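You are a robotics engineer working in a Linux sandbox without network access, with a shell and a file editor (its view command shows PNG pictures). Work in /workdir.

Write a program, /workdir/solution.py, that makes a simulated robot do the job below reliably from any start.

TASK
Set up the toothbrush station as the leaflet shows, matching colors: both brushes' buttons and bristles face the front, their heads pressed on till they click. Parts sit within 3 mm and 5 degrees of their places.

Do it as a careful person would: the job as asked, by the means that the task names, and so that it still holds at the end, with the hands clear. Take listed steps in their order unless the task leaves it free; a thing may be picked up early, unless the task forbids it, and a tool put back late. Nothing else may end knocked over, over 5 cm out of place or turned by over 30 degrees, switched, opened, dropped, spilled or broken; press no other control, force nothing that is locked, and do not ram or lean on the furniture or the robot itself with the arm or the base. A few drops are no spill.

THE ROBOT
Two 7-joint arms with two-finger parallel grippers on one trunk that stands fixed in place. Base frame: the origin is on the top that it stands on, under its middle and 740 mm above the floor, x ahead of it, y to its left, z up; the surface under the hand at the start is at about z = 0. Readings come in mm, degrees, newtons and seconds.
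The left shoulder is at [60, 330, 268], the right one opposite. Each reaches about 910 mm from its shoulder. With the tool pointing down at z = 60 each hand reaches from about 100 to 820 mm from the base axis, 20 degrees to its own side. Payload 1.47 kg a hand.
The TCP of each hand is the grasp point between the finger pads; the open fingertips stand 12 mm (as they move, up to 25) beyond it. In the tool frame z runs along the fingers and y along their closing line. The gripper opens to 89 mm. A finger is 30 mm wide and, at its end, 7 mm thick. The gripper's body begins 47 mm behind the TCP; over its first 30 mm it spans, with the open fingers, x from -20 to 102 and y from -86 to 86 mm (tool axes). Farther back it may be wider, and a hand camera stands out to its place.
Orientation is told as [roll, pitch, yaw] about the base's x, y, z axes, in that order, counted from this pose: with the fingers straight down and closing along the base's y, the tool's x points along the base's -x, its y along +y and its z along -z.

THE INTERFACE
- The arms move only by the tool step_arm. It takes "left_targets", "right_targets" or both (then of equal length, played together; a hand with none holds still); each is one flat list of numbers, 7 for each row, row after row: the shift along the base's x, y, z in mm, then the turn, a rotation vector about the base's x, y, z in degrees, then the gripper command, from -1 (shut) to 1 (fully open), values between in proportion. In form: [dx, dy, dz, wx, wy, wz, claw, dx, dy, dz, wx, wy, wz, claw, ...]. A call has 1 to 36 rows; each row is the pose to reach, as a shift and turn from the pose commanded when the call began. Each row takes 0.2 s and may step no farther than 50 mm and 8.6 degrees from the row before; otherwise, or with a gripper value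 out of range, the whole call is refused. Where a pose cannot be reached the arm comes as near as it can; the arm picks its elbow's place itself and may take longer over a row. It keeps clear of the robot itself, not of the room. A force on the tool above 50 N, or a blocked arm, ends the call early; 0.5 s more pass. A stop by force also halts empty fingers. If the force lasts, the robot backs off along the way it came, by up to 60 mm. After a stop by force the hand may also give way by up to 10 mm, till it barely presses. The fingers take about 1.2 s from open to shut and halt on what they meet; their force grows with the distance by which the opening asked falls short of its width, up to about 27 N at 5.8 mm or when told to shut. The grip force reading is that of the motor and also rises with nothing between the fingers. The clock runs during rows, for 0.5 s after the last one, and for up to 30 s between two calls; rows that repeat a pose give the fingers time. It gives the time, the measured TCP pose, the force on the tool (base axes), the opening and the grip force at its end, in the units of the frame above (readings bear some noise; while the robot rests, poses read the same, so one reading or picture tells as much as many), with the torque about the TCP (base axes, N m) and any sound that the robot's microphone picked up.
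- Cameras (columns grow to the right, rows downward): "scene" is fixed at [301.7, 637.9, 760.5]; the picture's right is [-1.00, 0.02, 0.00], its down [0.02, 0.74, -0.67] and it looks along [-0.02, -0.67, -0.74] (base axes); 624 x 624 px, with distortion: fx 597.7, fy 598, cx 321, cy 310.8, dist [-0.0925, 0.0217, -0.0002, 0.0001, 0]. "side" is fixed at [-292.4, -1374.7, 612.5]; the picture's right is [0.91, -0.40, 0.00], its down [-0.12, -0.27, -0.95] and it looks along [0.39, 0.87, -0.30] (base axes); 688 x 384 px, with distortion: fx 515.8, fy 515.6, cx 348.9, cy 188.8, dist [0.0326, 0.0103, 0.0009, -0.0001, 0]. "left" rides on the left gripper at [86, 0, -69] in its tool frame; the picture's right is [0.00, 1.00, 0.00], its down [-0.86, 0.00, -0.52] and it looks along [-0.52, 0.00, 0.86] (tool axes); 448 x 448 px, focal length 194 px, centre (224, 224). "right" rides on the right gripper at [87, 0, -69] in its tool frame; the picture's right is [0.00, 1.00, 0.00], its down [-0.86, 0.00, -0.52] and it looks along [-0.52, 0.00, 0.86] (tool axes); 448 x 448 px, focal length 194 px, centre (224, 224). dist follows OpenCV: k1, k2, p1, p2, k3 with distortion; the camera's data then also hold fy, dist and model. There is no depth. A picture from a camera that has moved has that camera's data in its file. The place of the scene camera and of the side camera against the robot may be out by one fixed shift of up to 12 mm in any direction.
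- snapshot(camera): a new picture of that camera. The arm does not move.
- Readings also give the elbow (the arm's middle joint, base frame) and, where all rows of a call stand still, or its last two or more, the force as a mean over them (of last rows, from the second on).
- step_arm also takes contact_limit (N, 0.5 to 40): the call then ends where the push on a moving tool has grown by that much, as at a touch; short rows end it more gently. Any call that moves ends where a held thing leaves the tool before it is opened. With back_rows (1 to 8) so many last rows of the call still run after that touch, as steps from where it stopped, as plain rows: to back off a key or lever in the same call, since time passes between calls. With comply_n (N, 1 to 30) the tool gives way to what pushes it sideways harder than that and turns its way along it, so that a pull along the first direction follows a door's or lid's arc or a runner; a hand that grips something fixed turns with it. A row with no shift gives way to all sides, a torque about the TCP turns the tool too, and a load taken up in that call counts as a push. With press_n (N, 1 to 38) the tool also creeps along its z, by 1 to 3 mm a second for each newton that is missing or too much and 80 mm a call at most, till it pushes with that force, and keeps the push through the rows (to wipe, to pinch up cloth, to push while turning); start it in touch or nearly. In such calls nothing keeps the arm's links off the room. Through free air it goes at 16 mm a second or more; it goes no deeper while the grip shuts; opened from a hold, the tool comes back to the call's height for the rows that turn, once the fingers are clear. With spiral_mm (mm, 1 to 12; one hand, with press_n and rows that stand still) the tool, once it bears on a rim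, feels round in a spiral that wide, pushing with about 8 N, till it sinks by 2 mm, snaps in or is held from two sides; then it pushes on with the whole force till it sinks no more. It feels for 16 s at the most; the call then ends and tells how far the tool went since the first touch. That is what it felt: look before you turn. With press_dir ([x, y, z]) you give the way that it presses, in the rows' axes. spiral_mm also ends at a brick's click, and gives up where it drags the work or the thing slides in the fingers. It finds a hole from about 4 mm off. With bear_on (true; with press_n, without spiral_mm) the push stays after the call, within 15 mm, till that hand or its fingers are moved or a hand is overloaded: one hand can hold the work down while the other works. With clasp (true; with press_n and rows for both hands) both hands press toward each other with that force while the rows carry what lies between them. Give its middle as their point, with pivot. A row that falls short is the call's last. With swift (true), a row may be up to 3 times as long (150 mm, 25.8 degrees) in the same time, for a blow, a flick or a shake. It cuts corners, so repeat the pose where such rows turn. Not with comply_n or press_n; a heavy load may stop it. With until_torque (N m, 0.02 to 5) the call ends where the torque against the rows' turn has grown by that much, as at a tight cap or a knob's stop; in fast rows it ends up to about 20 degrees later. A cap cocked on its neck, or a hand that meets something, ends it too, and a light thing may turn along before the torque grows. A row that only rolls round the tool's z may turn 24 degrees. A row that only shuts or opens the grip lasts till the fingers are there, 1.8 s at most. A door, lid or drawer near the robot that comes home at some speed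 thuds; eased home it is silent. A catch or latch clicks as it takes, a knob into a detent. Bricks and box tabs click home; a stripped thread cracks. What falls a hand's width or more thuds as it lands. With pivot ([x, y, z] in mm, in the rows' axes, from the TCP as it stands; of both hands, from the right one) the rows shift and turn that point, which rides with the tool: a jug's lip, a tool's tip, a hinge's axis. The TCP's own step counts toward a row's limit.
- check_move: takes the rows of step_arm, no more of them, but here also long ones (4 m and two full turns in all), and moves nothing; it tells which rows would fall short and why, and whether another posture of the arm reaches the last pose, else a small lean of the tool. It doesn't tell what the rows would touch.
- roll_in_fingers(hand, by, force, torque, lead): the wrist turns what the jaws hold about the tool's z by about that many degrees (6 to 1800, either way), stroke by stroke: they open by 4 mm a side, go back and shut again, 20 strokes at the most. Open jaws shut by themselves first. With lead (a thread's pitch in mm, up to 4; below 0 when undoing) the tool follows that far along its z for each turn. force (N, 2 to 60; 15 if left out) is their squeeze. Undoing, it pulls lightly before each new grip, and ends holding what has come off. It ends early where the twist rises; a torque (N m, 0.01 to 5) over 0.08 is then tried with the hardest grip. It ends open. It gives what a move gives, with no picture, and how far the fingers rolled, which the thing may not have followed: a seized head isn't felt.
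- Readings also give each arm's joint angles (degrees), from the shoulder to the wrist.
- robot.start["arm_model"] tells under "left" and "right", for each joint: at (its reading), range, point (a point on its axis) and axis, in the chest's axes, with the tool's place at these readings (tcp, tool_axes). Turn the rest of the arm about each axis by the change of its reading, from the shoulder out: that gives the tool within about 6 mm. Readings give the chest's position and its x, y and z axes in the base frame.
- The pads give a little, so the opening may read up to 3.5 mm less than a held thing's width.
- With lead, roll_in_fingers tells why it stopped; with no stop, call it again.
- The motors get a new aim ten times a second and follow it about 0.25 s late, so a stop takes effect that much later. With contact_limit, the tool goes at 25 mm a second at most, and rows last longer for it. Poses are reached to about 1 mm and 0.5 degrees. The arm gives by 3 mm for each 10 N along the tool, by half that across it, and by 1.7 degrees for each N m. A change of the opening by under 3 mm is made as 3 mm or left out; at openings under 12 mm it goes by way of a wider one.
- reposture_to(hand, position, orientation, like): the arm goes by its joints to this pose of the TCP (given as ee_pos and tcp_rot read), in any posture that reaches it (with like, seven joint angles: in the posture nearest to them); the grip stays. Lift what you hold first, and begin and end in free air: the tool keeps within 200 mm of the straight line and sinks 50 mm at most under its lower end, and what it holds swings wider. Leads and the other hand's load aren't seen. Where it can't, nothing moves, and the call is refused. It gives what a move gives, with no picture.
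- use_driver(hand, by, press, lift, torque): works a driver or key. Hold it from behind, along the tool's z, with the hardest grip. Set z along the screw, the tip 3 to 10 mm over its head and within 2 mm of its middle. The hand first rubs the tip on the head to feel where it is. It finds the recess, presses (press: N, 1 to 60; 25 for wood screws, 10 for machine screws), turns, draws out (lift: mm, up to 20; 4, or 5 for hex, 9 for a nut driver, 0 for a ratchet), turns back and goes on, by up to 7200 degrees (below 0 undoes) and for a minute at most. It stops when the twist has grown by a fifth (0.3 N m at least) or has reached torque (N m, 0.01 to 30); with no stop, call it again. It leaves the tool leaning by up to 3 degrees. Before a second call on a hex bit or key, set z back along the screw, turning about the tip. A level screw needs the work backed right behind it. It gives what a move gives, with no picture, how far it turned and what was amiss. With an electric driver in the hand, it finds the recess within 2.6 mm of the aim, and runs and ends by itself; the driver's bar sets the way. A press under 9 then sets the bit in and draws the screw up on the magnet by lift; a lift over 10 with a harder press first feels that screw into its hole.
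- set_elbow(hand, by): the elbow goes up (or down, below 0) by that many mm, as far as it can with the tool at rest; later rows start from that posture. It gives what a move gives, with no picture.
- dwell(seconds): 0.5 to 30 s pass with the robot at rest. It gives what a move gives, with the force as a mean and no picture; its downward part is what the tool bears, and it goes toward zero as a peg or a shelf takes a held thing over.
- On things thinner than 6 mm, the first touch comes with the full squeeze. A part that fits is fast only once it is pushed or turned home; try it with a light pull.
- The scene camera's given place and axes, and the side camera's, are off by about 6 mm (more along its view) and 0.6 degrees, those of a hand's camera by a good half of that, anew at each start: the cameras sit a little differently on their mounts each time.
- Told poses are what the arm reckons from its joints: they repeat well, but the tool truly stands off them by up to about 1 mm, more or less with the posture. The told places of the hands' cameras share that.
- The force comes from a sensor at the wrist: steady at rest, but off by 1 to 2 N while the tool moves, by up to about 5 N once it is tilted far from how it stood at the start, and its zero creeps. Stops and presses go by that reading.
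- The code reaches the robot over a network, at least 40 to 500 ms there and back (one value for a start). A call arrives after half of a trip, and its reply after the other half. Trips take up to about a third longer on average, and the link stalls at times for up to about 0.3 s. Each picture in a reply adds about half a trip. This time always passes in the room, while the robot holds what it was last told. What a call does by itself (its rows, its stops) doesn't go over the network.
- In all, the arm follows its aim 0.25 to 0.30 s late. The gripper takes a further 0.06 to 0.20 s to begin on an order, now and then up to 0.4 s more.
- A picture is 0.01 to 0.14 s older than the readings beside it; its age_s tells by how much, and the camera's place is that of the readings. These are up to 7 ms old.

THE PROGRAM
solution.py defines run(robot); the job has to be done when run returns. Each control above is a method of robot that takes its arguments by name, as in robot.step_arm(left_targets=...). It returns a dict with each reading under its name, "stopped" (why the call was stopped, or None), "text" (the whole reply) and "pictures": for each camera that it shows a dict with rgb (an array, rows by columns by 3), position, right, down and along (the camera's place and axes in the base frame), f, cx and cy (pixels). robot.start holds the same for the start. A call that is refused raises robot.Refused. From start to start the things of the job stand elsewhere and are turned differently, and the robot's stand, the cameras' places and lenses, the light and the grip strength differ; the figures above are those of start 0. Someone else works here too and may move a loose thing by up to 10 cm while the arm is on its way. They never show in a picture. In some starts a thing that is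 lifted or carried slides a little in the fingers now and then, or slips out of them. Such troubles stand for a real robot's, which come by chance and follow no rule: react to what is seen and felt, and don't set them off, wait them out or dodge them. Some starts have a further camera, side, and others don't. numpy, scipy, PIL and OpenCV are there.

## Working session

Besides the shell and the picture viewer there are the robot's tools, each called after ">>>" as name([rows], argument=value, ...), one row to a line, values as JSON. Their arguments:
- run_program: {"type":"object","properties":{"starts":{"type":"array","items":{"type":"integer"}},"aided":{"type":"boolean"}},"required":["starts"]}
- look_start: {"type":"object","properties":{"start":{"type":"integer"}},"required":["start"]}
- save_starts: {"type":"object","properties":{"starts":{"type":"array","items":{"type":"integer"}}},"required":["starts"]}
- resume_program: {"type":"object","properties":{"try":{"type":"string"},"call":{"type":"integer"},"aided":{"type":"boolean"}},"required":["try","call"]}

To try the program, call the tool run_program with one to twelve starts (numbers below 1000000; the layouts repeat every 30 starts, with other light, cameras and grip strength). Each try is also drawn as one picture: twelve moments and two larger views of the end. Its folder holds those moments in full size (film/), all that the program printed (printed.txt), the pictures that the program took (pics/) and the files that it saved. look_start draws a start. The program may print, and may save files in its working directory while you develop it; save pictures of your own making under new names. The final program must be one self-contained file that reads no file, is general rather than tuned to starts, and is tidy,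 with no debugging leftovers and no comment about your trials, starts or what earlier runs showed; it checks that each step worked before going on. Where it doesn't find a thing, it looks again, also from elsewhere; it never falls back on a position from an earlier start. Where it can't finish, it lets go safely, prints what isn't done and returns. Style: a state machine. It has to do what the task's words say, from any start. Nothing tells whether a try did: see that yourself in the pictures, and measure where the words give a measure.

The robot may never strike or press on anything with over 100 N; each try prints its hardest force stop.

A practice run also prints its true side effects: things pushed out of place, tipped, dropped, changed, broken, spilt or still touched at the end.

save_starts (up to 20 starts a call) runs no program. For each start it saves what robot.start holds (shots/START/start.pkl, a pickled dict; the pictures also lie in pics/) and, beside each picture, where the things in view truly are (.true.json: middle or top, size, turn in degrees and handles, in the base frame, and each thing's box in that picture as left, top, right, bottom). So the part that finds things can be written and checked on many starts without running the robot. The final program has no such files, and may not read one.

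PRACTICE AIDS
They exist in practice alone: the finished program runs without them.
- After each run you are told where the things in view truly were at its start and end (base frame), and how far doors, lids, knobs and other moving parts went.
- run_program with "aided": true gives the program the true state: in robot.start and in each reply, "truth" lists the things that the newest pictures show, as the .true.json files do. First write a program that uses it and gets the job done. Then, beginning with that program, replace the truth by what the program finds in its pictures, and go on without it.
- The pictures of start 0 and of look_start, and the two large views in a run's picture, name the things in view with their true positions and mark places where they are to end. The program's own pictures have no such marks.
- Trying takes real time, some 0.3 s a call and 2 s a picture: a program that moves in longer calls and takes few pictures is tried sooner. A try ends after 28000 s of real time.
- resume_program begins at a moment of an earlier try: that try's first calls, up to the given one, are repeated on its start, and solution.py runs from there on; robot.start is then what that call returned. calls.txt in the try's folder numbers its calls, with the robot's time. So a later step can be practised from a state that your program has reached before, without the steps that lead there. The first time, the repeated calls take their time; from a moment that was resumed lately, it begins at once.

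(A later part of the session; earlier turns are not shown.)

```bash
cd /workdir; cat src/f_plan.py
```

```text
# ---------------------------------------------------------------------- planning

PITCHES = (0, *(sign * pitch for pitch in (10, 20, 30, 45, 60, 75, 90, 105, 120, 135) for sign in (1, -1)))
STEEPEST = 62
AMPLE = 25.0
BACK_OUT = 72
CRUISE = 225
# No hold at all: the fingers are shut and push the part.
SHUT = Hold((0, 0, 0), 0, 0, None, 0)

# Where a part is to go: its pose there, the way in and the distances of a Seat, a cost and the spins allowed.
Goal = namedtuple("Goal", "pose way length hover cost spins")


class Plan(namedtuple("Plan", "arm part hold grip opening goal spin release")):
    """How an arm takes a part and brings it to a goal.

    The grip is the tool's pose in the part's frame. The fingers are at opening before and at release after.
    A part may be given a spin on the way.
    """

    @property
    def end(self):
        return self.goal.pose @ spin(Z, self.spin) @ self.grip

    @property
    def by_sight(self):
        """Whether only the part's mark tells which way it faces in the fingers."""
        return bool(self.part.mark) and not self.hold.flat


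class Shape:
    """What moves with a tool: the gripper at some opening and, as a box, a part that it holds."""

    def __init__(self, opening, part=None, held=None, hand=True):
        solids = list(gripper(round(opening))) if hand else []
        if part:
            solids.append(block(*zip(part.low, part.high), "hidden", place=held, step=50))
        self.normals, self.offsets = np.vstack([s.normals for s in solids]), np.concatenate([s.offsets for s in solids])
        self.starts = np.cumsum([0] + [len(s.offsets) for s in solids[:-1]])
        self.points = np.vstack([points for s in solids for points in (s.corners, s.points)])
        self.low, self.high = self.points.min(0) - AMPLE, self.points.max(0) + AMPLE

    def clearance(self, tools, cloud, walls=(), enough=0.0):
        """The least gap, over these tool poses, to a cloud of points and to walls. It gives up below enough."""
        least = AMPLE
        for tool in tools:
            local = apply(inverse(tool), cloud)
            local = local[((local > self.low) & (local < self.high)).all(1)]
            if len(local):
                least = min(least, np.maximum.reduceat(local @ self.normals.T - self.offsets, self.starts, 1).min())
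            points = apply(tool, self.points)
            least = min([least] + [wall.room(points).min() for wall in walls])
            if least < enough:
                break
        return least


bare_hand = lru_cache(None)(Shape)


@lru_cache(None)
def grips(part):
    """Each way to hold a part: the hold, the tool's pose in the part's frame and a cost."""
    return [(hold, pose(hold.at) @ spin(Z, yaw) @ spin(Y, pitch) @ DOWN @ pose(Z * (hold.depth - tip_reach(hold.width))),
             hold.cost + abs(nearest_turn(2 * yaw)) / 40 * part.faced + abs(pitch) / (8 if pitch > 0 else 12))
            for hold in part.holds for yaw in hold.yaws or range(0, 360, 15) for pitch in PITCHES]


def bite(part, grip, opening):
    """How far the fingertips go past the part's nearest point."""
    return tip_reach(opening) - apply(inverse(grip), part.corners)[:, 2].min()


def look_distance(part, grip, opening):
    """From how far back the hand looks at a part before it takes it."""
    return max(75, bite(part, grip, opening) + 45)


def fingerprint(tool):
    return tuple(np.round(tool[:3] * (8, 8, 8, 0.2) + 0.01).flat)


def crowding(clearance):
    return max(0, 9 - clearance)


class Planner:
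    """Chooses grips and paths that keep clear of all that is known."""

    def __init__(self, scene, arms, make_way):
        self.scene, self.arms, self.make_way = scene, arms, make_way
        self.failures, self.out_of_reach = Counter(), set()

    def cloud(self, things):
        clouds = [apply(t.pose, t.cloud()) for t in things if t is not self.scene.board and not t.holder]
        return np.vstack([np.zeros((0, 3)), *clouds, *(peg + Z * z for peg in self.scene.pegs for z in range(0, 15, 3))])

    @cached_property
    def posts(self):
        """The arms' own feet and the mast between them, drawn large: near them the robot may not reach a pose."""
        posts = [lathe([(0, 72), (330, 72)], "hidden", pose(arm.shoulder * (1, 1, 0)), 12) for arm in self.arms]
        return posts + [block((-60, 100), (-45, 45), (0, 130), "hidden", step=500)]

    def shape(self, arm):
        held = next((part for part in self.scene.parts if part.holder is arm), None)
        return Shape(max(arm.gap, arm.opening), held, held and held.pose)

    def clear_above(self, arm, tool):
        """The lowest pose from this one up that the arm reaches and that is well clear of all, or None."""
        shape, cloud = self.shape(arm), self.cloud(self.scene.known())
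        higher = (raised(tool, by) for by in range(0, 200, 20))
        return next((t for t in higher if arm.strain(t) < 20 and shape.clearance([t], cloud, self.scene.walls) > 22), None)

    def route(self, arm, goal, lowest, stride):
        """A path from where the arm is: up, across at the lowest height that is clear, and down to the goal."""
        shape = self.shape(arm)
        cloud, sweep, best = self.cloud(self.scene.known()), arm.sweep(arm.aim, goal, stride, present=True), None
        lowest = max(lowest, min(arm.aim[2, 3], goal[2, 3]), self.scene.unknown_height() + 45)
        for height in np.arange(lowest, 460, 15):
            path = [raised(tool, max(0, height - tool[2, 3])) for tool in sweep]
            clearance = shape.clearance(path, cloud, self.scene.walls, best[0] if best else 0)
            if best is None or clearance > best[0]:
                best = clearance if np.isfinite([arm.strain(tool) for tool in path]).all() else min(clearance, 5), path
            if best[0] > 20:
                break
        path = best[1] if best else sweep
        return [path[0], *path, path[-1], goal]

    def seat_goals(self, part):
        seat = part.seat
        way = self.scene.base.pose[:3, :3] @ seat.way
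        spins = [0] if part.faced else range(0, 360, 15)
        return [Goal(raised(self.scene.seat_pose(part), seat.lift), way, seat.length, seat.hover, 0, spins)]

    def stage_goals(self, part):
        return [Goal(self.scene.stage_pose(part), -Z, 0, 20, 0, [0])]

    def free_goals(self, part, near, turn=SAME, shunned=()):
        """Free places on the board to set a part down, turned like this and away from the shunned points."""
        grid = np.array([(x, y, 0) for x in range(-120, 121, 20) for y in range(-340, 341, 20)])
        spots = apply(self.scene.board.pose, grid)
        lane = apply(self.scene.base.pose, [(x, y, 0) for x in (-90, -130) for y in (-50, 0, 50)])
        taken = np.vstack([self.cloud(self.scene.known(part))[::5], lane])[:, :2]
        room = np.linalg.norm(spots[:, None, :2] - taken, axis=2).min(1) - np.ptp(apply(turn, part.corners)[:, :2], axis=0).max() / 2
        costs = np.where(room > 25, np.maximum(0, 70 - room) / 3 + np.linalg.norm(spots - near, axis=1) / 40, np.inf)
        for point in shunned:
            costs[np.linalg.norm((spots - point)[:, :2], axis=1) < 140] = np.inf
        rest = pose((*-apply(turn, part.middle)[:2], 0.5 - apply(turn, part.corners)[:, 2].min())) @ turn
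        goals = []
        while len(goals) < 4 and np.isfinite(costs).any():
            best = costs.argmin()
            goals.append(Goal(pose(spots[best]) @ rest, -Z, 0, 25, costs[best], [0] if lean(turn) else range(0, 360, 30)))
            costs[np.linalg.norm(spots - spots[best], axis=1) < 70] = np.inf
        return goals

    def lying_goals(self, part, near):
        """Free places and ways to lay a part down from which it can then be stood up."""
        place = part.holder.tool @ part.pose if part.holder else part.pose
        roll = np.degrees(np.arctan2(place[2, 1], -place[2, 0])) * (45 < lean(place) < 135) * part.faced
        turns = [spin(Z, way) @ spin(Y, 90) @ spin(Z, roll) for way in (180, 135, 225, 90, 270)]
        return [goal for turn in turns for goal in self.free_goals(part, near, turn)
                if (distance(goal.pose, place) > 40 or angle_between(goal.pose, place) > 30)
                and self.can_stand_up(part, goal.pose)]

    def can_stand_up(self, part, place):
        """Whether an arm has room to take a part at this pose from its top end."""
        kept, part.pose = part.pose, place
        cloud = self.cloud(self.scene.known(part))
        from_top = [(cost, plan) for cost, plan in self.takings(part) if plan.grip[2, 2] < -0.6 and cost < 70]
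        found = any(list(self.openings(plan, cloud)) for _, plan in sorted(from_top, key=lambda way: way[0])[:6])
        part.pose = kept
        return found

    def takings(self, part):
        """Each way for an arm to come at a part as it rests, with a cost."""
        floor = self.scene.floor(part.centre)
        for hold, grip, cost in grips(part):
            tool = part.pose @ grip
            if tool[2, 2] > -np.cos(np.radians(STEEPEST)) or abs(tool[2, 1]) > 0.3:
                continue
            tips = [(x, y * (hold.width / 2 + 14), tip_reach(hold.width)) for x in (-15, 15) for y in (-1, 1)]
            lowest, height = apply(tool, tips)[:, 2].min(), apply(part.pose, hold.at)[2]
            if lowest < floor + 2.5:
                tool, lowest = raised(tool, floor + 2.5 - lowest), floor + 2.5
            lever = abs(hold.at[2] - part.middle[2]) * np.sin(np.radians(lean(part.pose)))
            if lowest < height - 2:
                for arm in self.arms:
                    total = cost + 0.3 * lever + 30 * abs(tool[2, 1])
                    total += self.failures[part, arm, hold] + self.failures[part, arm]
                    total += arm.strain(tool) + max(0, -arm.side * tool[1, 3]) / 40
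                    total += abs(arm.posture(tool)[1] - arm.posture(arm.aim)[1]) / 200
                    yield total, Plan(arm, part, hold, inverse(part.pose) @ tool, *[None] * 4)

    def openings(self, plan, cloud):
        """The taking with the opening that keeps best clear of all else, if one does."""
        tool, options = plan.part.pose @ plan.grip, []
        squeeze = 5 - bare_hand(round(plan.hold.width)).clearance([tool], cloud[:0], self.posts)
        margins = [(16, 0), (9, 3)] + [(5, 12)] * (lean(plan.part.pose) > 45)
        for margin, cost in margins if squeeze < 32 and plan.arm.wrist_room(tool, cloud) > 0 else ():
            opening = min(plan.hold.width + margin, WIDE_OPEN)
            way = [backed(tool, by) for by in np.arange(0, look_distance(plan.part, plan.grip, opening), 12)]
            clearance = bare_hand(round(opening)).clearance(way, cloud, enough=2.5)
            if clearance >= 2.5 and self.fits(plan, opening, way):
                options.append((cost + crowding(clearance) + max(0, squeeze) / 2, plan._replace(opening=opening)))
        lift = [raised(tool, by) for by in range(0, 200, 20)]
        if options and bare_hand(round(plan.hold.width)).clearance(lift, cloud, enough=2) >= 2:
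            yield min(options, key=lambda option: option[0])

    def fits(self, plan, opening, way):
        """Whether the open hand passes the part itself and the walls."""
        own = apply(plan.part.pose, plan.part.cloud())
        return bare_hand(round(opening)).clearance(way[:1], own, self.scene.walls, 1) >= 1

    def bringings(self, plan, goals):
        """The plan with each goal and each spin that the part may have there, with a cost.

        A round part with a mark is seated only from a grip in which the camera sees the mark.
        """
        part, arm = plan.part, plan.arm
        if plan.by_sight and plan.grip[0, 0] > -0.3:
            goals = [goal for goal in goals if not goal.length]
        start = arm.posture(arm.aim if part.holder else part.pose @ plan.grip)[1]
        for goal in goals:
            for angle in goal.spins:
                tool = goal.pose @ spin(Z, angle) @ plan.grip
                if tool[2, 2] < -np.cos(np.radians(STEEPEST)):
                    yaw = arm.posture(tool)[1]
                    facing = abs(nearest_turn(angle if part.faced else yaw)) / 45
                    yield goal.cost + arm.strain(tool) + abs(yaw - start) / 60 + facing, plan._replace(goal=goal, spin=angle)

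    def releases(self, plan, cloud):
        """The plan with the way of letting go that keeps best clear of all else, if one does.

        A part that is laid down may be let go just above the board.
        """
        goal, width, walls = plan.goal, plan.hold.width, self.scene.walls
        end = raised(plan.end, 6 * (lean(goal.pose) > 45))
        way_in = [pose(-goal.way * out) @ end for out in np.arange(0, goal.hover + 20, 15)]
        way_out = [backed(end, by) for by in range(0, 80, 15)]
        own = apply(inverse(plan.grip), plan.part.cloud())
        own = apply(end, own[abs(own[:, 1]) > width / 2 + 1])
        for margin, cost in ((14, 0), (20, 1), (8, 2)) if plan.arm.wrist_room(end, cloud) > 0 else ():
            hand = bare_hand(round(width + margin))
            clearance = hand.clearance(way_out, cloud, walls, 1.5)
            if min(clearance, hand.clearance(way_out, own), bare_hand(round(width)).clearance(way_in, cloud, walls)) >= 1.5:
                yield cost + crowding(clearance) / 2, plan._replace(release=min(width + margin, WIDE_OPEN))
                return

    def is_in_reach(self, plan):
        """Asks the robot whether the arm can follow a plan, and remembers the end of it that can't be reached."""
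        arm, part, end = plan.arm, plan.part, plan.end
        start = arm.aim if part.holder else part.pose @ plan.grip
        keys = [(arm, fingerprint(tool)) for tool in (start, end)]
        if self.out_of_reach.intersection(keys):
            return False
        self.make_way(arm)
        hover, fetch = pose(-plan.goal.way * plan.goal.hover) @ end, []
        if not part.holder:
            look = backed(start, look_distance(part, plan.grip, plan.opening))
            above = raised(look, max(0, CRUISE - look[2, 3]))
            fetch = arm.sweep(arm.aim, above, 50, present=True)[5::5] + [above, look, start, raised(start, 100)]
        rows = fetch + arm.sweep(raised(start, 100), raised(hover, 50), 50, bool(part.holder))[5::5]
        rows += [hover, end, backed(end, BACK_OUT)]
        reached = arm.reachable(rows)
        if reached < len(rows):
            self.out_of_reach.add(keys[reached >= len(fetch)])
        return reached == len(rows)

    def plan(self, part, goals, limit, held=None):
        """The best plan that costs no more than limit, or None. With held, that plan's grip is kept."""
        cloud, order, released = self.cloud(self.scene.known(part)), itertools.count(), {}
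        queue = [(cost, next(order), 0, plan) for cost, plan in self.takings(part)] if not held else [(0, -1, 1, held)]
        heapq.heapify(queue)
        self.out_of_reach.clear()
        while queue and queue[0][0] <= limit and len(self.out_of_reach) < 60:
            cost, _, stage, plan = heapq.heappop(queue)
            if stage == 0:
                onward = self.openings(plan, cloud)
            elif stage == 1:
                onward = self.bringings(plan, goals)
            elif stage == 2:
                key = fingerprint(plan.end), plan.hold
                if key not in released:
                    released[key] = [(more, done.release) for more, done in self.releases(plan, cloud)]
                onward = [(more, plan._replace(release=release)) for more, release in released[key]]
            elif self.is_in_reach(plan):
                return plan
            else:
                onward = []
            for more, further in onward:
                heapq.heappush(queue, (cost + more, next(order), stage + 1, further))
        return None

    def slides(self, part, cloud):
        """The shifts along the board that bring a lying part, without meeting anything, to where it has room."""
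        box = Shape(0, part, SAME, hand=False)
        least = min(box.clearance([part.pose], cloud, enough=-AMPLE), 0) - 1
        for heading in np.degrees(np.arctan2(part.pose[1, 2], part.pose[0, 2])) + np.arange(0, 360, 10):
            for shift in np.outer(range(10, 220, 10), spin(Z, heading)[:3, 0]):
                room = box.clearance([pose(shift) @ part.pose], cloud)
                if room > 20 and np.linalg.norm(shift) > 25:
                    if (abs(apply(inverse(self.scene.board.pose), part.centre + shift)[:2]) < BOARD_HALF - 40).all():
                        yield heading, shift
                    break
                if room < least:
                    break

    def strokes(self, part, cloud):
        """Each way for the shut fingers to push a lying part out into the open from its near end, with a cost."""
        own = apply(part.pose, part.cloud())
        floor = max(own[:, 2].min(), self.scene.floor(part.centre))
        tips = (0, 0), (30, 0), (-30, 0), (0, 25), (0, -25)
        for heading, shift in self.slides(part, cloud):
            way = unit(shift)
            tail = own[own @ way < (own @ way).min() + 8].mean(0)
            goal = Goal(pose(shift + way * 12) @ part.pose, -Z, 0, 0, 0, [0])
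            for turn, (pitch, roll), aside in itertools.product(range(0, 360, 90), tips, (0, 6, -6)):
                x, y, _ = tail - way * 25 + np.cross(Z, way) * aside
                tip = tool_pose((x, y, floor + 3.5 + abs(pitch) / 4 + abs(roll) / 8), heading + turn, pitch, roll)
                start = backed(tip, tip_reach(0))
                for arm in self.arms:
                    cost = np.linalg.norm(shift) / 10 + abs(aside) / 2 + turn % 180 / 20 + self.failures[part, arm]
                    yield cost + arm.strain(start), Plan(arm, part, SHUT, inverse(part.pose) @ start, 0, goal, 0, 40)

    def nudge(self, part):
        """The best stroke in which the hand meets nothing but the part, or None."""
        cloud, own, hand = self.cloud(self.scene.known(part)), apply(part.pose, part.cloud()), bare_hand(0)
        for cost, plan in sorted(self.strokes(part, cloud), key=lambda stroke: stroke[0]):
            start = part.pose @ plan.grip
            if cost < 60 and hand.clearance([start], cloud) >= 2 and hand.clearance([start], own) >= 1:
                path = [blend(start, plan.end, share) for share in np.linspace(0, 1, 12)]
                path += [raised(tool, by) for tool in (start, plan.end) for by in range(20, 200, 20)]
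                if (hand.clearance(path, cloud, self.scene.walls, 2) >= 2 and plan.arm.wrist_room(start, cloud) > 0
                        and self.is_in_reach(plan)):
                    return plan
        return None

    def in_the_way(self, part):
        """The loose parts that stand near a part or near its way into the seat, the nearest first."""
        seat, box = part.seat, Shape(0, part, SAME, hand=False)
        way_in = [self.scene.seat_pose(part) @ pose(-seat.way * out) for out in np.arange(0, seat.hover + 20, 15)]
        gaps = {}
        for other in self.scene.known(part, self.scene.board, self.scene.base):
            if not other.placed:
                cloud = apply(other.pose, other.cloud())
                gaps[other] = (box.clearance(way_in, cloud) - AMPLE * 0.6,
                               min(np.linalg.norm(cloud - at, axis=1).min() for at in (part.centre, way_in[0][:3, 3])))
        return ([other for other, (gap, _) in gaps.items() if gap < 0],
                sorted((other for other, (_, gap) in gaps.items() if gap < 90), key=lambda other: gaps[other][1]))

    def next_step(self, part):
        """A plan that seats a part or, failing that, one that makes it easier: it or a neighbour is put elsewhere."""
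        blocking, near = self.in_the_way(part)
        ready = not part.slides or self.scene.is_staged(part) or self.scene.is_engaged(part)
        goals = self.seat_goals(part) if ready else self.stage_goals(part)

        def aside(thing, limit=150):
            shunned = () if thing is part else (part.centre, self.scene.seat_pose(part)[:3, 3])
            return self.plan(thing, self.free_goals(thing, thing.centre, shunned=shunned), limit)

        def onward():
            plan = self.plan(part, goals, 30)
            if plan or lean(part.pose) < 20:
                return plan
            return aside(part, 85) or self.plan(part, self.lying_goals(part, part.centre), 120)

        def hinders(other):
            kept, other.pose = other.pose, None
            try:
                return onward()
            finally:
                other.pose = kept

        def plans():
            yield from map(aside, blocking)
            yield onward()
            yield from map(aside, filter(hinders, near))
            yield self.plan(part, goals, 90)
            yield lean(part.pose) > 20 and self.nudge(part)
            yield from map(aside, near)
            yield aside(part)

        return next(filter(None, plans()), None)
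```

```bash
cd /workdir; cat src/g_job.py
```

```text
# ---------------------------------------------------------------------- the job

TOUCH = 6
PRESSES = (16, 24, 32)
TRIES_A_PART = 16

# Where a hand stands to look the board over, from the base and toward its own side: x, y, z, yaw, pitch.
OUTLOOKS = ((-100, 250, 260, 15, 0), (-160, 110, 235, 5, -25), (-40, 60, 235, 90, 0), (-60, 190, 240, 170, 0))
# Where it stands to look round one place.
CLOSE_LOOKS = ((-40, 0, 225, 20, 0), (0, -40, 225, 90, 0), (40, 0, 225, 170, 0))
# Where it stands to see each side of a standing part.
SIDE_LOOKS = ((-135, 0, 225, 10, 0), (0, -135, 225, 90, 0), (125, 0, 225, 180, 0), (0, 135, 225, 270, 0))
# Where a part that meets its seat's rim is tried next, in mm along and across the line of sight.
HOPS = 1.8 * np.array([(0, 0), (0, 0), (1, 0), (-1, 0), (0.5, 0.9), (-0.5, -0.9), (0.5, -0.9), (-0.5, 0.9), (2, 0),
                       (-2, 0), (0, 0), (1.5, 0.9), (-1.5, -0.9), (1.5, -0.9), (-1.5, 0.9), (3, 0), (-3, 0)])


class Job:
    """The state machine. Each state is a method that gives the next state, or None at the end."""

    def __init__(self, robot):
        self.robot, readings = robot, dict(robot.start)
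        self.arms = [Arm(robot, readings, "right", -1), Arm(robot, readings, "left", 1)]
        self.scene = Scene()
        self.planner = Planner(self.scene, self.arms, self.make_way)
        self.views = [self.view(arm, robot.start["pictures"][arm.name]) for arm in self.arms]
        self.plan, self.pickup, self.ending, self.surveyed = None, 0, False, False
        self.tries, self.searches, self.studies, self.setbacks = Counter(), Counter(), Counter(), Counter()

    def run(self):
        state = self.find_station
        while state:
            try:
                state = state()
            except (Halted, self.robot.Refused):
                state = self.recover

    # ------------------------------------------------------------------ what the states share

    @property
    def held(self):
        return next((part for part in self.scene.parts if part.holder), None)

    def view(self, arm, picture):
        return View(arm.camera, picture, arm.tool, [(gripper(round(each.gap)), each.tool) for each in self.arms])

    def look(self, arm):
        reply = self.robot.snapshot(camera=arm.name)
        arm.readings.update(reply)
        return self.view(arm, reply["pictures"][arm.name])

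    def park(self, arm):
        rest = tool_pose((330, 470 * arm.side, 380), 50 * arm.side)
        if distance(arm.aim, rest) > 10:
            arm.move(self.planner.route(arm, rest, CRUISE, 45))

    def make_way(self, arm):
        self.park(next(other for other in self.arms if other is not arm))

    def go(self, arm, goal, lowest=CRUISE, stride=45):
        """Brings a hand to a pose, with the other arm out of its way."""
        self.make_way(arm)
        arm.move(self.planner.route(arm, goal, lowest, stride), stride)
        arm.lift_elbow()

    def views_round(self, arm, centre, outlooks):
        """Pictures from those of these places round a centre that the arm reaches."""
        for x, y, z, yaw, pitch in outlooks:
            at = centre[0] + x, centre[1] + y * arm.side, max(z, self.scene.unknown_height() + 50)
            tool = tool_pose(at, yaw * arm.side, pitch)
            tool = self.planner.clear_above(arm, tool)
            if tool is None:
                continue
            self.make_way(arm)
            if not arm.reaches(tool):
                self.park(arm)
            if arm.reaches(tool):
                self.go(arm, tool)
                yield self.look(arm)

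    def goal(self):
        """The plan's goal; a seat is taken from where it was seen last."""
        return self.planner.seat_goals(self.plan.part)[0] if self.plan.goal.length else self.plan.goal

    def tool_at(self, out):
        """The tool's pose with the held part so far out from its goal."""
        goal = self.goal()
        return pose(-goal.way * out) @ goal.pose @ spin(Z, self.plan.spin) @ inverse(self.plan.part.pose)

    def still_out(self):
        return float((self.tool_at(0) - self.plan.arm.tool)[:3, 3] @ self.goal().way)

    def has_slipped(self):
        return self.plan.arm.gap < min(self.plan.hold.width / 2, 9)

    def let_go(self, opening):
        """Opens the fingers, leaves the part where they held it, and draws the hand back."""
        arm, part = self.plan.arm, self.plan.part
        if part.holder:
            part.pose, part.holder, part.pivot = arm.tool @ part.pose, None, part.middle
        arm.set_opening(opening)
        arm.move([backed(arm.aim, 15), backed(arm.aim, BACK_OUT)], 25)

    # ------------------------------------------------------------------ finding things

    def find_station(self):
        """Finds the board and the base in the first pictures, or else in further ones from high up."""
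        scene = self.scene
        for arm in (*self.arms, None):
            scene.find_board(self.views)
            choices = self.views, *([view] for view in self.views)
            if scene.board.pose is not None and any(scene.locate(scene.base, views) for views in choices):
                scene.calibrate(self.views, [scene.board, scene.base], (10, 6, 3, 1.5))
                return self.survey
            if arm:
                arm.move([tool_pose((300, 170 * arm.side, 380))])
                self.views.append(self.look(arm))
        return self.finish

    def survey(self):
        """Looks the board over with each hand, learns how the cameras sit, and finds the parts."""
        scene = self.scene
        for arm in self.arms:
            self.views += self.views_round(arm, scene.base.centre, OUTLOOKS)
        scene.find_board(self.views)
        scene.calibrate(self.views, [scene.base], (10, 6, 3, 1.5))
        for part in scene.missing():
            scene.locate(part, self.views)
        scene.calibrate(self.views, scene.known(scene.board), (2.5, 1.5))
        scene.pegs = [part.pose[:3, 3] for part in scene.known() if part.name.endswith("head")]
        self.surveyed = True
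        return self.choose

    def find(self):
        """Looks for a missing thing: round where it was seen last, then all over the board."""
        scene = self.scene
        thing = min(scene.missing(), key=lambda t: self.searches[t])
        busy = self.held and self.held.holder
        self.searches[thing] += 1
        if thing in scene.last_seen and self.searches[thing] == 1:
            near = apply(scene.last_seen[thing], thing.middle)
            arm = min(self.arms, key=lambda a: a.strain(tool_pose((*near[:2], CRUISE), 90 * a.side)) + 6 * (a is busy))
            views = list(self.views_round(arm, near, CLOSE_LOOKS))
        else:
            near, centre = None, scene.board.centre + (40 - 45 * self.searches[thing] % 90, 0, 0)
            views = [view for arm in self.arms for view in self.views_round(arm, centre, OUTLOOKS)]
        if views:
            scene.search(views, near, wary=self.searches[thing] < 3)
        self.searches = Counter({lost: self.searches[lost] for lost in scene.missing()})
        if self.held and self.searches[scene.base] > 3:
            scene.base.pose = scene.last_seen[scene.base]
            return self.give_up
        return self.replan if self.held else self.choose

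    # ------------------------------------------------------------------ one part

    def choose(self):
        """Plans for the first part in the leaflet's order that is not in its place."""
        scene = self.scene
        part = next((part for part in scene.parts if not part.placed), None)
        if self.ending:
            return self.finish
        needed = [thing for thing in scene.missing() if thing in (part, scene.base)]
        if any(self.searches[thing] < (4 if thing in needed else 2) for thing in scene.missing()):
            return self.find
        if part is None:
            return self.inspect
        self.tries[part] += 1
        self.setbacks.clear()
        if needed or self.tries[part] > TRIES_A_PART:
            return self.finish
        self.plan = self.planner.next_step(part)
        if self.plan and self.plan.hold is SHUT:
            return self.nudge
        if self.plan:
            return self.study if self.has_to_study() else self.approach
        self.tries[part] += 5
        scene.forget(part)
        return self.find

    def has_to_study(self):
        plan = self.plan
        return plan.by_sight and plan.goal.length and not plan.part.mark_seen and self.studies[plan.part] < 3

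    def study(self):
        """Looks at a standing part from one side after another, till its mark tells which way it faces."""
        part, views = self.plan.part, []
        self.studies[part] += 1
        for view in self.views_round(self.plan.arm, part.centre, SIDE_LOOKS):
            views.append(view)
            if self.scene.notice_moves(view) or self.scene.read_mark(part, views):
                break
        return self.choose

    def nudge(self):
        """Pushes a part that can't be taken where it lies out into the open, and looks for it there."""
        plan, arm, part = self.plan, self.plan.arm, self.plan.part
        start, arm.opening = part.pose @ plan.grip, plan.release
        self.go(arm, raised(start, BACK_OUT))
        if self.scene.notice_moves(self.look(arm)):
            return self.choose
        arm.set_opening(0)
        if not arm.push([start], TOUCH)["stopped"]:
            arm.push([plan.end], TOUCH)
        part.pose = arm.tool @ inverse(plan.grip)
        self.scene.forget(part)
        arm.move([raised(arm.aim, BACK_OUT)], 25)
        arm.set_opening(plan.release)
        return self.choose

    def approach(self):
        """Looks at the part from close by, and again just before the fingers pass it, as it may have been moved."""
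        plan, arm, part, scene = self.plan, self.plan.arm, self.plan.part, self.scene
        arm.opening = plan.opening
        self.go(arm, backed(part.pose @ plan.grip, look_distance(part, plan.grip, plan.opening)))
        view = self.look(arm)
        if not self.is_still_there(view) or scene.notice_moves(view):
            return self.choose
        if scene.is_staged(part):
            part.pose = pose((*part.pose[:2, 3], scene.base.pose[2, 3])) @ upright(pose(-part.pose[:3, 3]) @ part.pose)
        measured = part.pose
        arm.move([backed(measured @ plan.grip, bite(part, plan.grip, plan.opening) + out) for out in (35, 10)], 25)
        if not self.is_still_there(self.look(arm)):
            return self.choose
        part.pose = measured
        return self.grasp

    def is_still_there(self, view):
        """Measures the part that is to be taken, and says whether the plan for it holds.

        Its spin doesn't matter if it is taken where it is round, only to be set down elsewhere.
        """
        plan, part, before = self.plan, self.plan.part, self.plan.part.pose
        if not self.scene.confirm(part, view, LEVEL):
            return not self.scene.distrust(part, view)
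        if plan.by_sight and not plan.goal.length:
            part.pose = part.pose @ spin(Z, -lean_and_yaw(inverse(before) @ part.pose)[1])
        part.mark_seen &= distance(before, part.pose) < 8
        return distance(before, part.pose) < 5 and angle_between(before, part.pose) < 12 and not self.has_to_study()

    def grasp(self):
        """Feels its way down to the part, shuts the fingers and checks their gap."""
        plan, arm, part = self.plan, self.plan.arm, self.plan.part
        tool, ready = part.pose @ plan.grip, self.scene.is_engaged(part) or self.scene.is_staged(part)
        arm.push([tool], TOUCH)
        held = inverse(arm.tool) @ part.pose
        if distance(arm.tool, tool) < 3:
            arm.set_opening(0)
        if abs(arm.gap - plan.hold.width) > (min(0.9 + 0.2 * self.planner.failures[part, arm, plan.hold], 4) if plan.hold.flat else 4):
            self.planner.failures[part, arm, plan.hold] += 4
            self.scene.forget(part)
            self.let_go(plan.opening)
            return self.choose
        part.mark_seen &= lean(part.pose) < 20
        part.pose, part.holder, part.pivot = pose(-Y * apply(held, plan.hold.at)[1]) @ held, arm, np.array(plan.hold.at, float)
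        self.pickup = arm.aim[2, 3]
        return self.insert if ready and plan.goal.length else self.carry

    def carry(self):
        """Lifts the part clear and brings it before its goal."""
        lowest, self.pickup = self.pickup + 35, 0
        self.go(self.plan.arm, raised(self.tool_at(self.goal().hover), 20 * (1 + self.goal().way[2])), lowest, 30)
        return self.lose if self.has_slipped() else self.align

    def align(self):
        """Measures the part in the fingers and its goal in one picture."""
        plan, scene = self.plan, self.scene
        view = self.look(plan.arm)
        if self.has_slipped():
            return self.lose
        if scene.notice_moves(view):
            return self.replan
        if not scene.measure_held(plan.part, plan.hold, view):
            return self.put_down if plan.goal.length else self.insert
        grip = inverse(plan.part.pose)
        return self.replan if distance(grip, plan.grip) > 6 or angle_between(grip, plan.grip) > 5 else self.insert

    def replan(self):
        """Plans anew for the held part, after it has slid or something has moved."""
        plan, scene = self.plan, self.scene
        if any(not self.searches[thing] for thing in scene.missing()) or scene.base.pose is None:
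            return self.find
        self.setbacks["replan"] += 1
        if not plan.goal.length or self.setbacks["replan"] > 6 or plan.part.seat.on.pose is None:
            return self.put_down
        held = plan._replace(grip=inverse(plan.part.pose))
        self.plan = self.planner.plan(plan.part, self.planner.seat_goals(plan.part), 90, held) or plan
        return self.put_down if self.plan is plan else self.carry

    def put_down(self):
        """Plans to set the held part down at a free place, to be taken afresh; at the worst just as it is held."""
        plan, part, planner = self.plan._replace(grip=inverse(self.plan.part.pose)), self.plan.part, self.planner
        place = plan.arm.tool @ part.pose
        self.setbacks["put down"] += 1
        as_held = planner.free_goals(part, place[:3, 3], pose(-place[:3, 3]) @ place)
        if self.setbacks["put down"] > 3 or not as_held:
            self.lower()
            self.scene.forget(part)
            return self.choose
        plans = (planner.plan(part, goals(part, place[:3, 3]), 120, plan)
                 for goals in (planner.free_goals, planner.lying_goals))
        self.plan = next(filter(None, plans), plan._replace(goal=as_held[0], spin=0))
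        return self.carry

    def insert(self):
        """Feels the part into its seat, or down onto the board."""
        plan, arm, goal = self.plan, self.plan.arm, self.goal()
        sight = unit(np.cross(goal.way, np.cross(arm.tool[:3, :3] @ (-0.5, 0, 0.87), goal.way)))
        hop = pose(HOPS[self.setbacks["rim"]] @ (sight, np.cross(goal.way, sight)) * bool(goal.length))
        start, reply = max(self.still_out(), 2), {"stopped": None}
        if plan.part.slides and start > goal.length > 0:
            arm.move([hop @ self.tool_at(start)], 10)
            start = goal.length - 10
            reply = arm.push([hop @ self.tool_at(start)], TOUCH / 2, 1)
        for stretch in ((start, -5), (-20,)):
            if not reply["stopped"]:
                reply = arm.push([hop @ self.tool_at(out) for out in stretch], TOUCH)
        plan.part.clicked |= plan.part.clicks and has_clicked(reply)
        if self.has_slipped():
            return self.lose
        if goal.length and self.still_out() > (3 if plan.part.slides else goal.length - 3.5):
            return self.back_off
        return self.press if goal.length and plan.part.clicks else self.release

    def back_off(self):
        """The part has met its seat's rim: that tells how far it hangs out, and it is tried a little aside."""
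        arm, part, goal = self.plan.arm, self.plan.part, self.goal()
        early = self.still_out() - goal.length
        if 2 < early < 15:
            part.pose = inverse(arm.tool) @ pose(goal.way * early) @ arm.tool @ part.pose
        self.setbacks["rim"] += 1
        spent = self.setbacks["rim"] == len(HOPS)
        afresh = spent or early >= 15 or not HOPS[self.setbacks["rim"]].any()
        arm.move([pose(-goal.way * max(5, (goal.hover - self.still_out()) * afresh)) @ arm.aim], 20)
        if spent:
            self.setbacks["rim"] = 0
            return self.put_down
        if self.setbacks["rim"] == len(HOPS) // 2 + 2:
            self.scene.forget(self.scene.base)
            return self.find
        return self.align if afresh else self.insert

    def press(self):
        """Presses a head on, harder each time, till it clicks."""
        arm, part = self.plan.arm, self.plan.part
        for limit in PRESSES:
            if not part.clicked:
                deeper = max(self.still_out(), 0) + 0.3 * limit + 2.5
                part.clicked = has_clicked(arm.push([pose(self.goal().way * deeper) @ arm.aim], limit))
        return self.release

    def release(self):
        plan, goal = self.plan, self.goal()
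        self.let_go(plan.release)
        rest = self.scene.seat_pose(plan.part) if goal.length else goal.pose
        shift = (rest - plan.part.pose)[:3, 3]
        plan.part.pose = pose(shift * np.maximum(abs(goal.way), Z).round()) @ plan.part.pose
        return self.verify

    def verify(self):
        """Looks whether the part has stayed where it was put, and is in its place."""
        part, scene = self.plan.part, self.scene
        view = self.look(self.plan.arm)
        if scene.confirm(part, view, SEATED if self.plan.goal.length else LEVEL):
            part.placed = scene.is_in_place(part, min(1.5, 0.5 * (self.tries[part] - 1)))
        else:
            scene.forget(part)
        scene.notice_moves(view)
        return self.choose

    def lose(self):
        """The part has left the fingers."""
        arm, part = self.plan.arm, self.plan.part
        part.pose, arm.opening = arm.tool @ part.pose, self.plan.release
        self.scene.forget(part)
        arm.set_opening(arm.opening)
        return self.choose

    # ------------------------------------------------------------------ trouble, and the end

    def recover(self):
        """A move was stopped, fell short or was refused."""
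        self.tries["halts"] += 1
        if self.held:
            with suppress(self.robot.Refused):
                self.plan.arm.set_opening(0)
            if self.has_slipped():
                return self.lose
        if self.tries["halts"] > 15:
            return self.give_up
        if self.held:
            self.setbacks["halt"] += 1
            return self.carry if self.setbacks["halt"] == 1 else self.put_down
        if self.plan:
            self.planner.failures[self.plan.part, self.plan.arm, self.plan.hold] += 4
            self.planner.failures[self.plan.part, self.plan.arm] += 4
            with suppress(Halted, self.robot.Refused):
                self.park(self.plan.arm)
        return self.choose if self.surveyed else self.find_station

    def give_up(self):
        """Sets down what is held before it ends."""
        first, self.ending = not self.ending, True
        return self.put_down if first and self.held else self.finish

    def inspect(self):
        """A last look at the whole station from the front."""
        scene, arm = self.scene, self.plan.arm
        for view in self.views_round(arm, scene.base.centre, [(-170, 0, 250, 10, -25)]):
            if not scene.notice_moves(view):
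                for part in scene.parts:
                    if part.placed and scene.is_bare(part) and scene.confirm(part, view, SEATED):
                        part.placed = scene.is_in_place(part, 1.5)
        self.tries["inspections"] += 1
        done = all(part.placed for part in scene.parts) and not scene.missing()
        return self.finish if done or self.tries["inspections"] > 3 else self.choose

    def finish(self):
        """Lowers and lets go of what is still held, takes the hands away and tells what is not done."""
        for step in (self.lower, *(partial(self.park, arm) for arm in self.arms)):
            with suppress(Halted, self.robot.Refused):
                step()
        left = [part.name for part in self.scene.parts if not part.placed]
        print("Not in place: " + ", ".join(left) if left else "The toothbrush station is set up.")

    def lower(self):
        if self.held:
            arm = self.held.holder
            for _ in range(4):
                if arm.push([raised(arm.aim, -90)], TOUCH)["stopped"]:
                    break
            self.let_go(self.plan.release)


def has_clicked(reply):
    return bool(re.search("snap|click", str(reply.get("heard"))))


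def run(robot):
    Job(robot).run()
```

```bash
cd /workdir/dev; cat an.sh cl.sh pn.sh rec.py; ls ../runs | tail -12
```

```text
#!/bin/bash
# anomalies of runs
for r in "$@"; do echo "== $r"; grep -v -E '^ +(fits|mounts)' /workdir/runs/$r/log.txt | awk '{if($1 ~ /^[0-9]+$/) t=$1+0} /FORGET|MISSING|REFUSED|Traceback|DROP/{printf "%s[%s %s %s] ",t,$1,$2,$3} / (LOSE|RECOVER|BACK_OFF|REPLAN|PUT_DOWN|STUDY|NUDGE|FIND|GIVE_UP) /{printf "%s:%s ",t,$3} /CHOOSE.*ASIDE/{if($5!="drawer")printf "%s:aside(%s%s) ",t,$5,$6} /VERIFY.*placed False/{if($5!="drawer")printf "%s:notplaced(%s%s) ",t,$5,$6} END{print ""}'; done
#!/bin/bash
# very compact log: cl.sh RUN from to
grep -v -E '^ +(fits|mounts)' /workdir/runs/$1/log.txt | awk -v a=${2:-0} -v b=${3:-9999} '{if($1 ~ /^[0-9]+$/) t=$1+0} t>=a && t<=b' | grep -v -E '^ +#' | grep -v -E ' (CARRY|RELEASE|LOSE|INSERT|PRESS) |CHOOSE +0.0s *$' | awk '/^        [a-z]/{ if($0 ~ /MISSING/ || $0 ~ /lean [0-9.]*\/([2-9][0-9]|1[0-9][0-9])/ || $0 ~ /err \[[^]]*[0-9][0-9]\./) print; next}1' | sed -e 's/ | base err [^|]*lean [0-9./]* *\(|\|$\)/ \1/' -e 's/  */ /g' -e 's/ open .* \(SEAT\|ASIDE\)/ \1/' -e 's/^ *\([0-9]*\) [0-9]* \([A-Z_]*\) [0-9.]*s/\1 \2/' | cut -c1-${4:-135}
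#!/bin/bash
# picture numbers between two times
awk -v a=$2 -v b=$3 '{if($1 ~ /^[0-9]+$/) t=$1+0} t>=a && t<b && /picture/ {printf "%s ", substr($1,2)}' /workdir/runs/$1/log.txt; echo


# ====================================================================== development recorder (not in the final file)
import pickle, time, traceback
np.set_printoptions(precision=1, suppress=True, linewidth=220)
TN={'board':'toothbrush board','base':'toothbrush station base','drawer':'drip drawer','sand timer':'sand timer','cover':'brush head cover','cup':'upturned gargle cup','blue handle':'blue toothbrush handle','pink handle':'pink toothbrush handle',**{c+' head':c+' brush head' for c in('green','yellow','blue','pink')}}
import builtins
LOG=open('log.txt','w')
def print(*a):
    builtins.print(*a,file=LOG,flush=True)
    if str(a[0]).startswith(('Not in','The tooth','Traceback','DROP')): builtins.print(*a)
class Tape:
    def __init__(s,robot):
        s.r=robot; s.Refused=robot.Refused; s.truth={}; s.t=0; s.state=''; s.job=None
        s.start=dict(robot.start); s.start['pictures']={k:v for k,v in robot.start['pictures'].items() if k in('left','right')}
        s.calls=[('start',{},s.start,'',None)]; s.see(s.start)
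    def see(s,r):
        s.truth.update({t['name']:t for t in r.get('truth') or []}); s.t=r.get('time_s',s.t)
    def __getattr__(s,name):
        def call(**kw):
            try: r=getattr(s.r,name)(**kw)
            except s.Refused as e:
                print('      REFUSED',name,e); s.calls.append((name,kw,None,s.state,None)); raise
            sc=s.job.scene; belief={t.name:(None if t.pose is None else t.pose.copy(),t.holder and t.holder.name,t.placed) for t in [sc.board,sc.base]+sc.parts} if name=='snapshot' else None
            s.calls.append((name,kw,r,s.state,belief)); s.see(r); n=len(s.calls)-1
            if name=='step_arm':
                h='left' if 'left_targets' in kw else 'right'; arm=next(a for a in s.job.arms if a.name==h)
                miss=np.array(r[h+'_ee_pos'])-arm.aim[:3,3]-kw[h+'_targets'][-7:-4]
                print(f'      #{n} {h[0]} rows {len(kw[h+"_targets"])//7} lim {kw.get("contact_limit")} at',r[h+'_ee_pos'],r[h+'_tcp_rot'],'miss',miss,'F',r[h+'_contact_force'],'gap',r[h+'_finger_gap'],'elb',round(r[h+'_elbow'][2]),'J7',round(r[h+'_joint angles'][6]),(r['stopped'] or '')[:90].replace("the force on the tool changed by as much as was asked; the comman","touch"),r.get('heard',''))
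            elif name=='check_move':
                if 'every row' not in r['text']: print(f'      #{n} check',r['text'][:300].replace('\n',' | '))
            elif name!='snapshot': print(f'      #{n}',name,kw)
            else: print(f'      #{n} picture {kw["camera"]}', 'readings' if 'left_ee_pos' in r else '')
            return r
        return call
    def err(s,th):
        t=s.truth.get(TN[th.name])
        if th.pose is None: return th.name+' MISSING'
        p=th.holder.tool@th.pose if th.holder else th.pose; c=apply(p,th.middle)
        if t is None: return f'{th.name} at {c} yaw {lean_and_yaw(p)[1]:.0f} lean {lean(p):.0f}'
        return f"{th.name} err {c-t['centre']}"+(f" yaw {nearest_turn(lean_and_yaw(p)[1]-t['yaw']-90):.1f}" if th.faced else '')+f" lean {lean(p):.1f}/{t.get('tilt')}"
def run(robot):
    tape=Tape(robot); job=tape.job=Job(tape); sc=job.scene; T0=time.time(); notes=[]
    def wrap(name):
        f=getattr(job,name)
        def g():
            tape.state=name; t0=time.process_time(); p0=job.plan; del notes[:]
            try: return f()
            finally:
                p=job.plan; x=''
                if name in('choose','replan','put_down') and p and p is not p0 and p.part.pose is not None:
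                    t=p.arm.aim if p.part.holder else p.part.pose@p.grip; e=p.goal.pose@spin(Z,p.spin)@p.grip
                    x=f'{p.part.name} {p.arm.name} hold z{p.hold.at[2]} pick {np.r_[p.arm.posture(t)[0][:2],p.arm.posture(t)[1:]]} place {np.r_[p.arm.posture(e)[0][:2],p.arm.posture(e)[1:]]} open {p.opening} rel {p.release} {"SEAT" if p.goal.length else "ASIDE"}'
                elif name in('find_station','survey','find','inspect'):
                    x=''.join('\n        '+tape.err(t) for t in [sc.board,sc.base]+sc.parts*(name!='find_station'))+'\n        mounts '+str([np.round(a.camera.mount,2).tolist() for a in job.arms])
                elif p and name in('study','approach','align','verify','insert','press','grasp'):
                    x=tape.err(p.part)+' | '+tape.err(sc.base)
                    if name=='align' and p.part.holder: d=p.part.pose@p.grip; x+=f' | in hand {apply(p.part.pose,p.part.pivot)-apply(inverse(p.grip),p.part.pivot)} {turn_between(SAME,d)}'
                    if name in('insert','press') and p.part.holder: x+=f' | out {job.still_out():.1f}'
                    if name=='verify' and p.part.pose is not None and sc.base.pose is not None: x+=f' | off {np.array(sc.offset(p.part,p.part.pose))} placed {p.part.placed}'
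                if notes and name!='survey': x+='\n        fits '+' '.join(notes)
                print(f'{tape.t:5.0f} {time.time()-T0:5.0f} {name.upper():9s} {time.process_time()-t0:.1f}s',x)
        return g
    for n in 'find_station survey find choose study nudge approach grasp carry align replan put_down insert back_off press release verify lose recover give_up inspect finish'.split():
        if hasattr(job,n): setattr(job,n,wrap(n))
    refine,forget=sc.refine,sc.forget
    def refine2(thing,*a,**k):
        m=refine(thing,*a,**k); notes.append(f'{thing.name}:{m.share:.2f}/{m.length:.0f}'); return m
    def forget2(thing): print('      FORGET',thing.name); forget(thing)
    sc.refine,sc.forget=refine2,forget2
    if 'sabotage' in globals(): sabotage(job,tape)
    try: job.run()
    except Exception: print(traceback.format_exc())
    finally: pickle.dump(tape.calls,open('tape.pkl','wb'))
026_start61
026_start65
026_start68
026_start74
027_start100
027_start108
027_start110
027_start112
027_start113
027_start114
027_start74
027_start96
```

```bash
cd /workdir/dev; export OMP_NUM_THREADS=1; bash cl.sh 027_start108 40 110 220; echo; bash cl.sh 027_start112 40 100 220
```

```text
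55 APPROACH drawer err [-0.5 -0.1 -0.8] yaw 0.5 lean 0.6/0 
58 GRASP drawer err [-0.4 0.1 -1.2] yaw 0.5 lean 1.0/0 
66 ALIGN drawer err [ 0.7 0.1 -1.2] yaw 0.4 lean 1.1/1 | in hand [-1. -0.6 0.9] [ 0.6 -1. -0.2]
72 VERIFY drawer err [0. 0.6 0.3] yaw -0.5 lean 0.5/0 | off [90.4 4.6 0.4 0.5] placed False
77 CHOOSE drawer right hold z10 pick [ -0.5 -0. -0.5 60.4 273.9] place [ -0.1 0.2 0. 48.4 326.5] SEAT
 FORGET drawer
84 APPROACH drawer MISSING 
96 FIND 
 cup err [-0.5 0.6 -0.2] lean 91.8/92
96 CHOOSE drawer right hold z10 pick [ -0.1 -0. -2. 54.7 190. ] place [ -0.1 0.4 0.1 59.3 272.8] ASIDE
107 APPROACH drawer err [ 0.4 -0.4 -1.4] yaw 0.0 lean 0.2/0 
110 GRASP drawer err [ 0.6 -0.5 -1.3] yaw 0.0 lean 0.1/0 

56 APPROACH drawer err [-1. 0.7 -0. ] yaw -0.3 lean 5.4/5 
59 GRASP drawer err [-1. 0.6 -0.2] yaw -0.3 lean 5.4/5 
65 ALIGN drawer err [1.2 0.2 1.1] yaw 0.2 lean 2.1/1 | in hand [-0. -0.2 -0.3] [ 0.8 -2.8 0.1]
71 VERIFY drawer err [-0.2 -0. 1.2] yaw 0.8 lean 0.3/0 | off [91.6 4.8 0.4 0.8] placed False
71 CHOOSE drawer left hold z10 pick [ -0.2 -0.1 180.8 249.1 257.8] place [ -0.1 0.3 180.1 235. 302.7] SEAT
 FORGET drawer
81 APPROACH drawer MISSING 
100 FIND 
```

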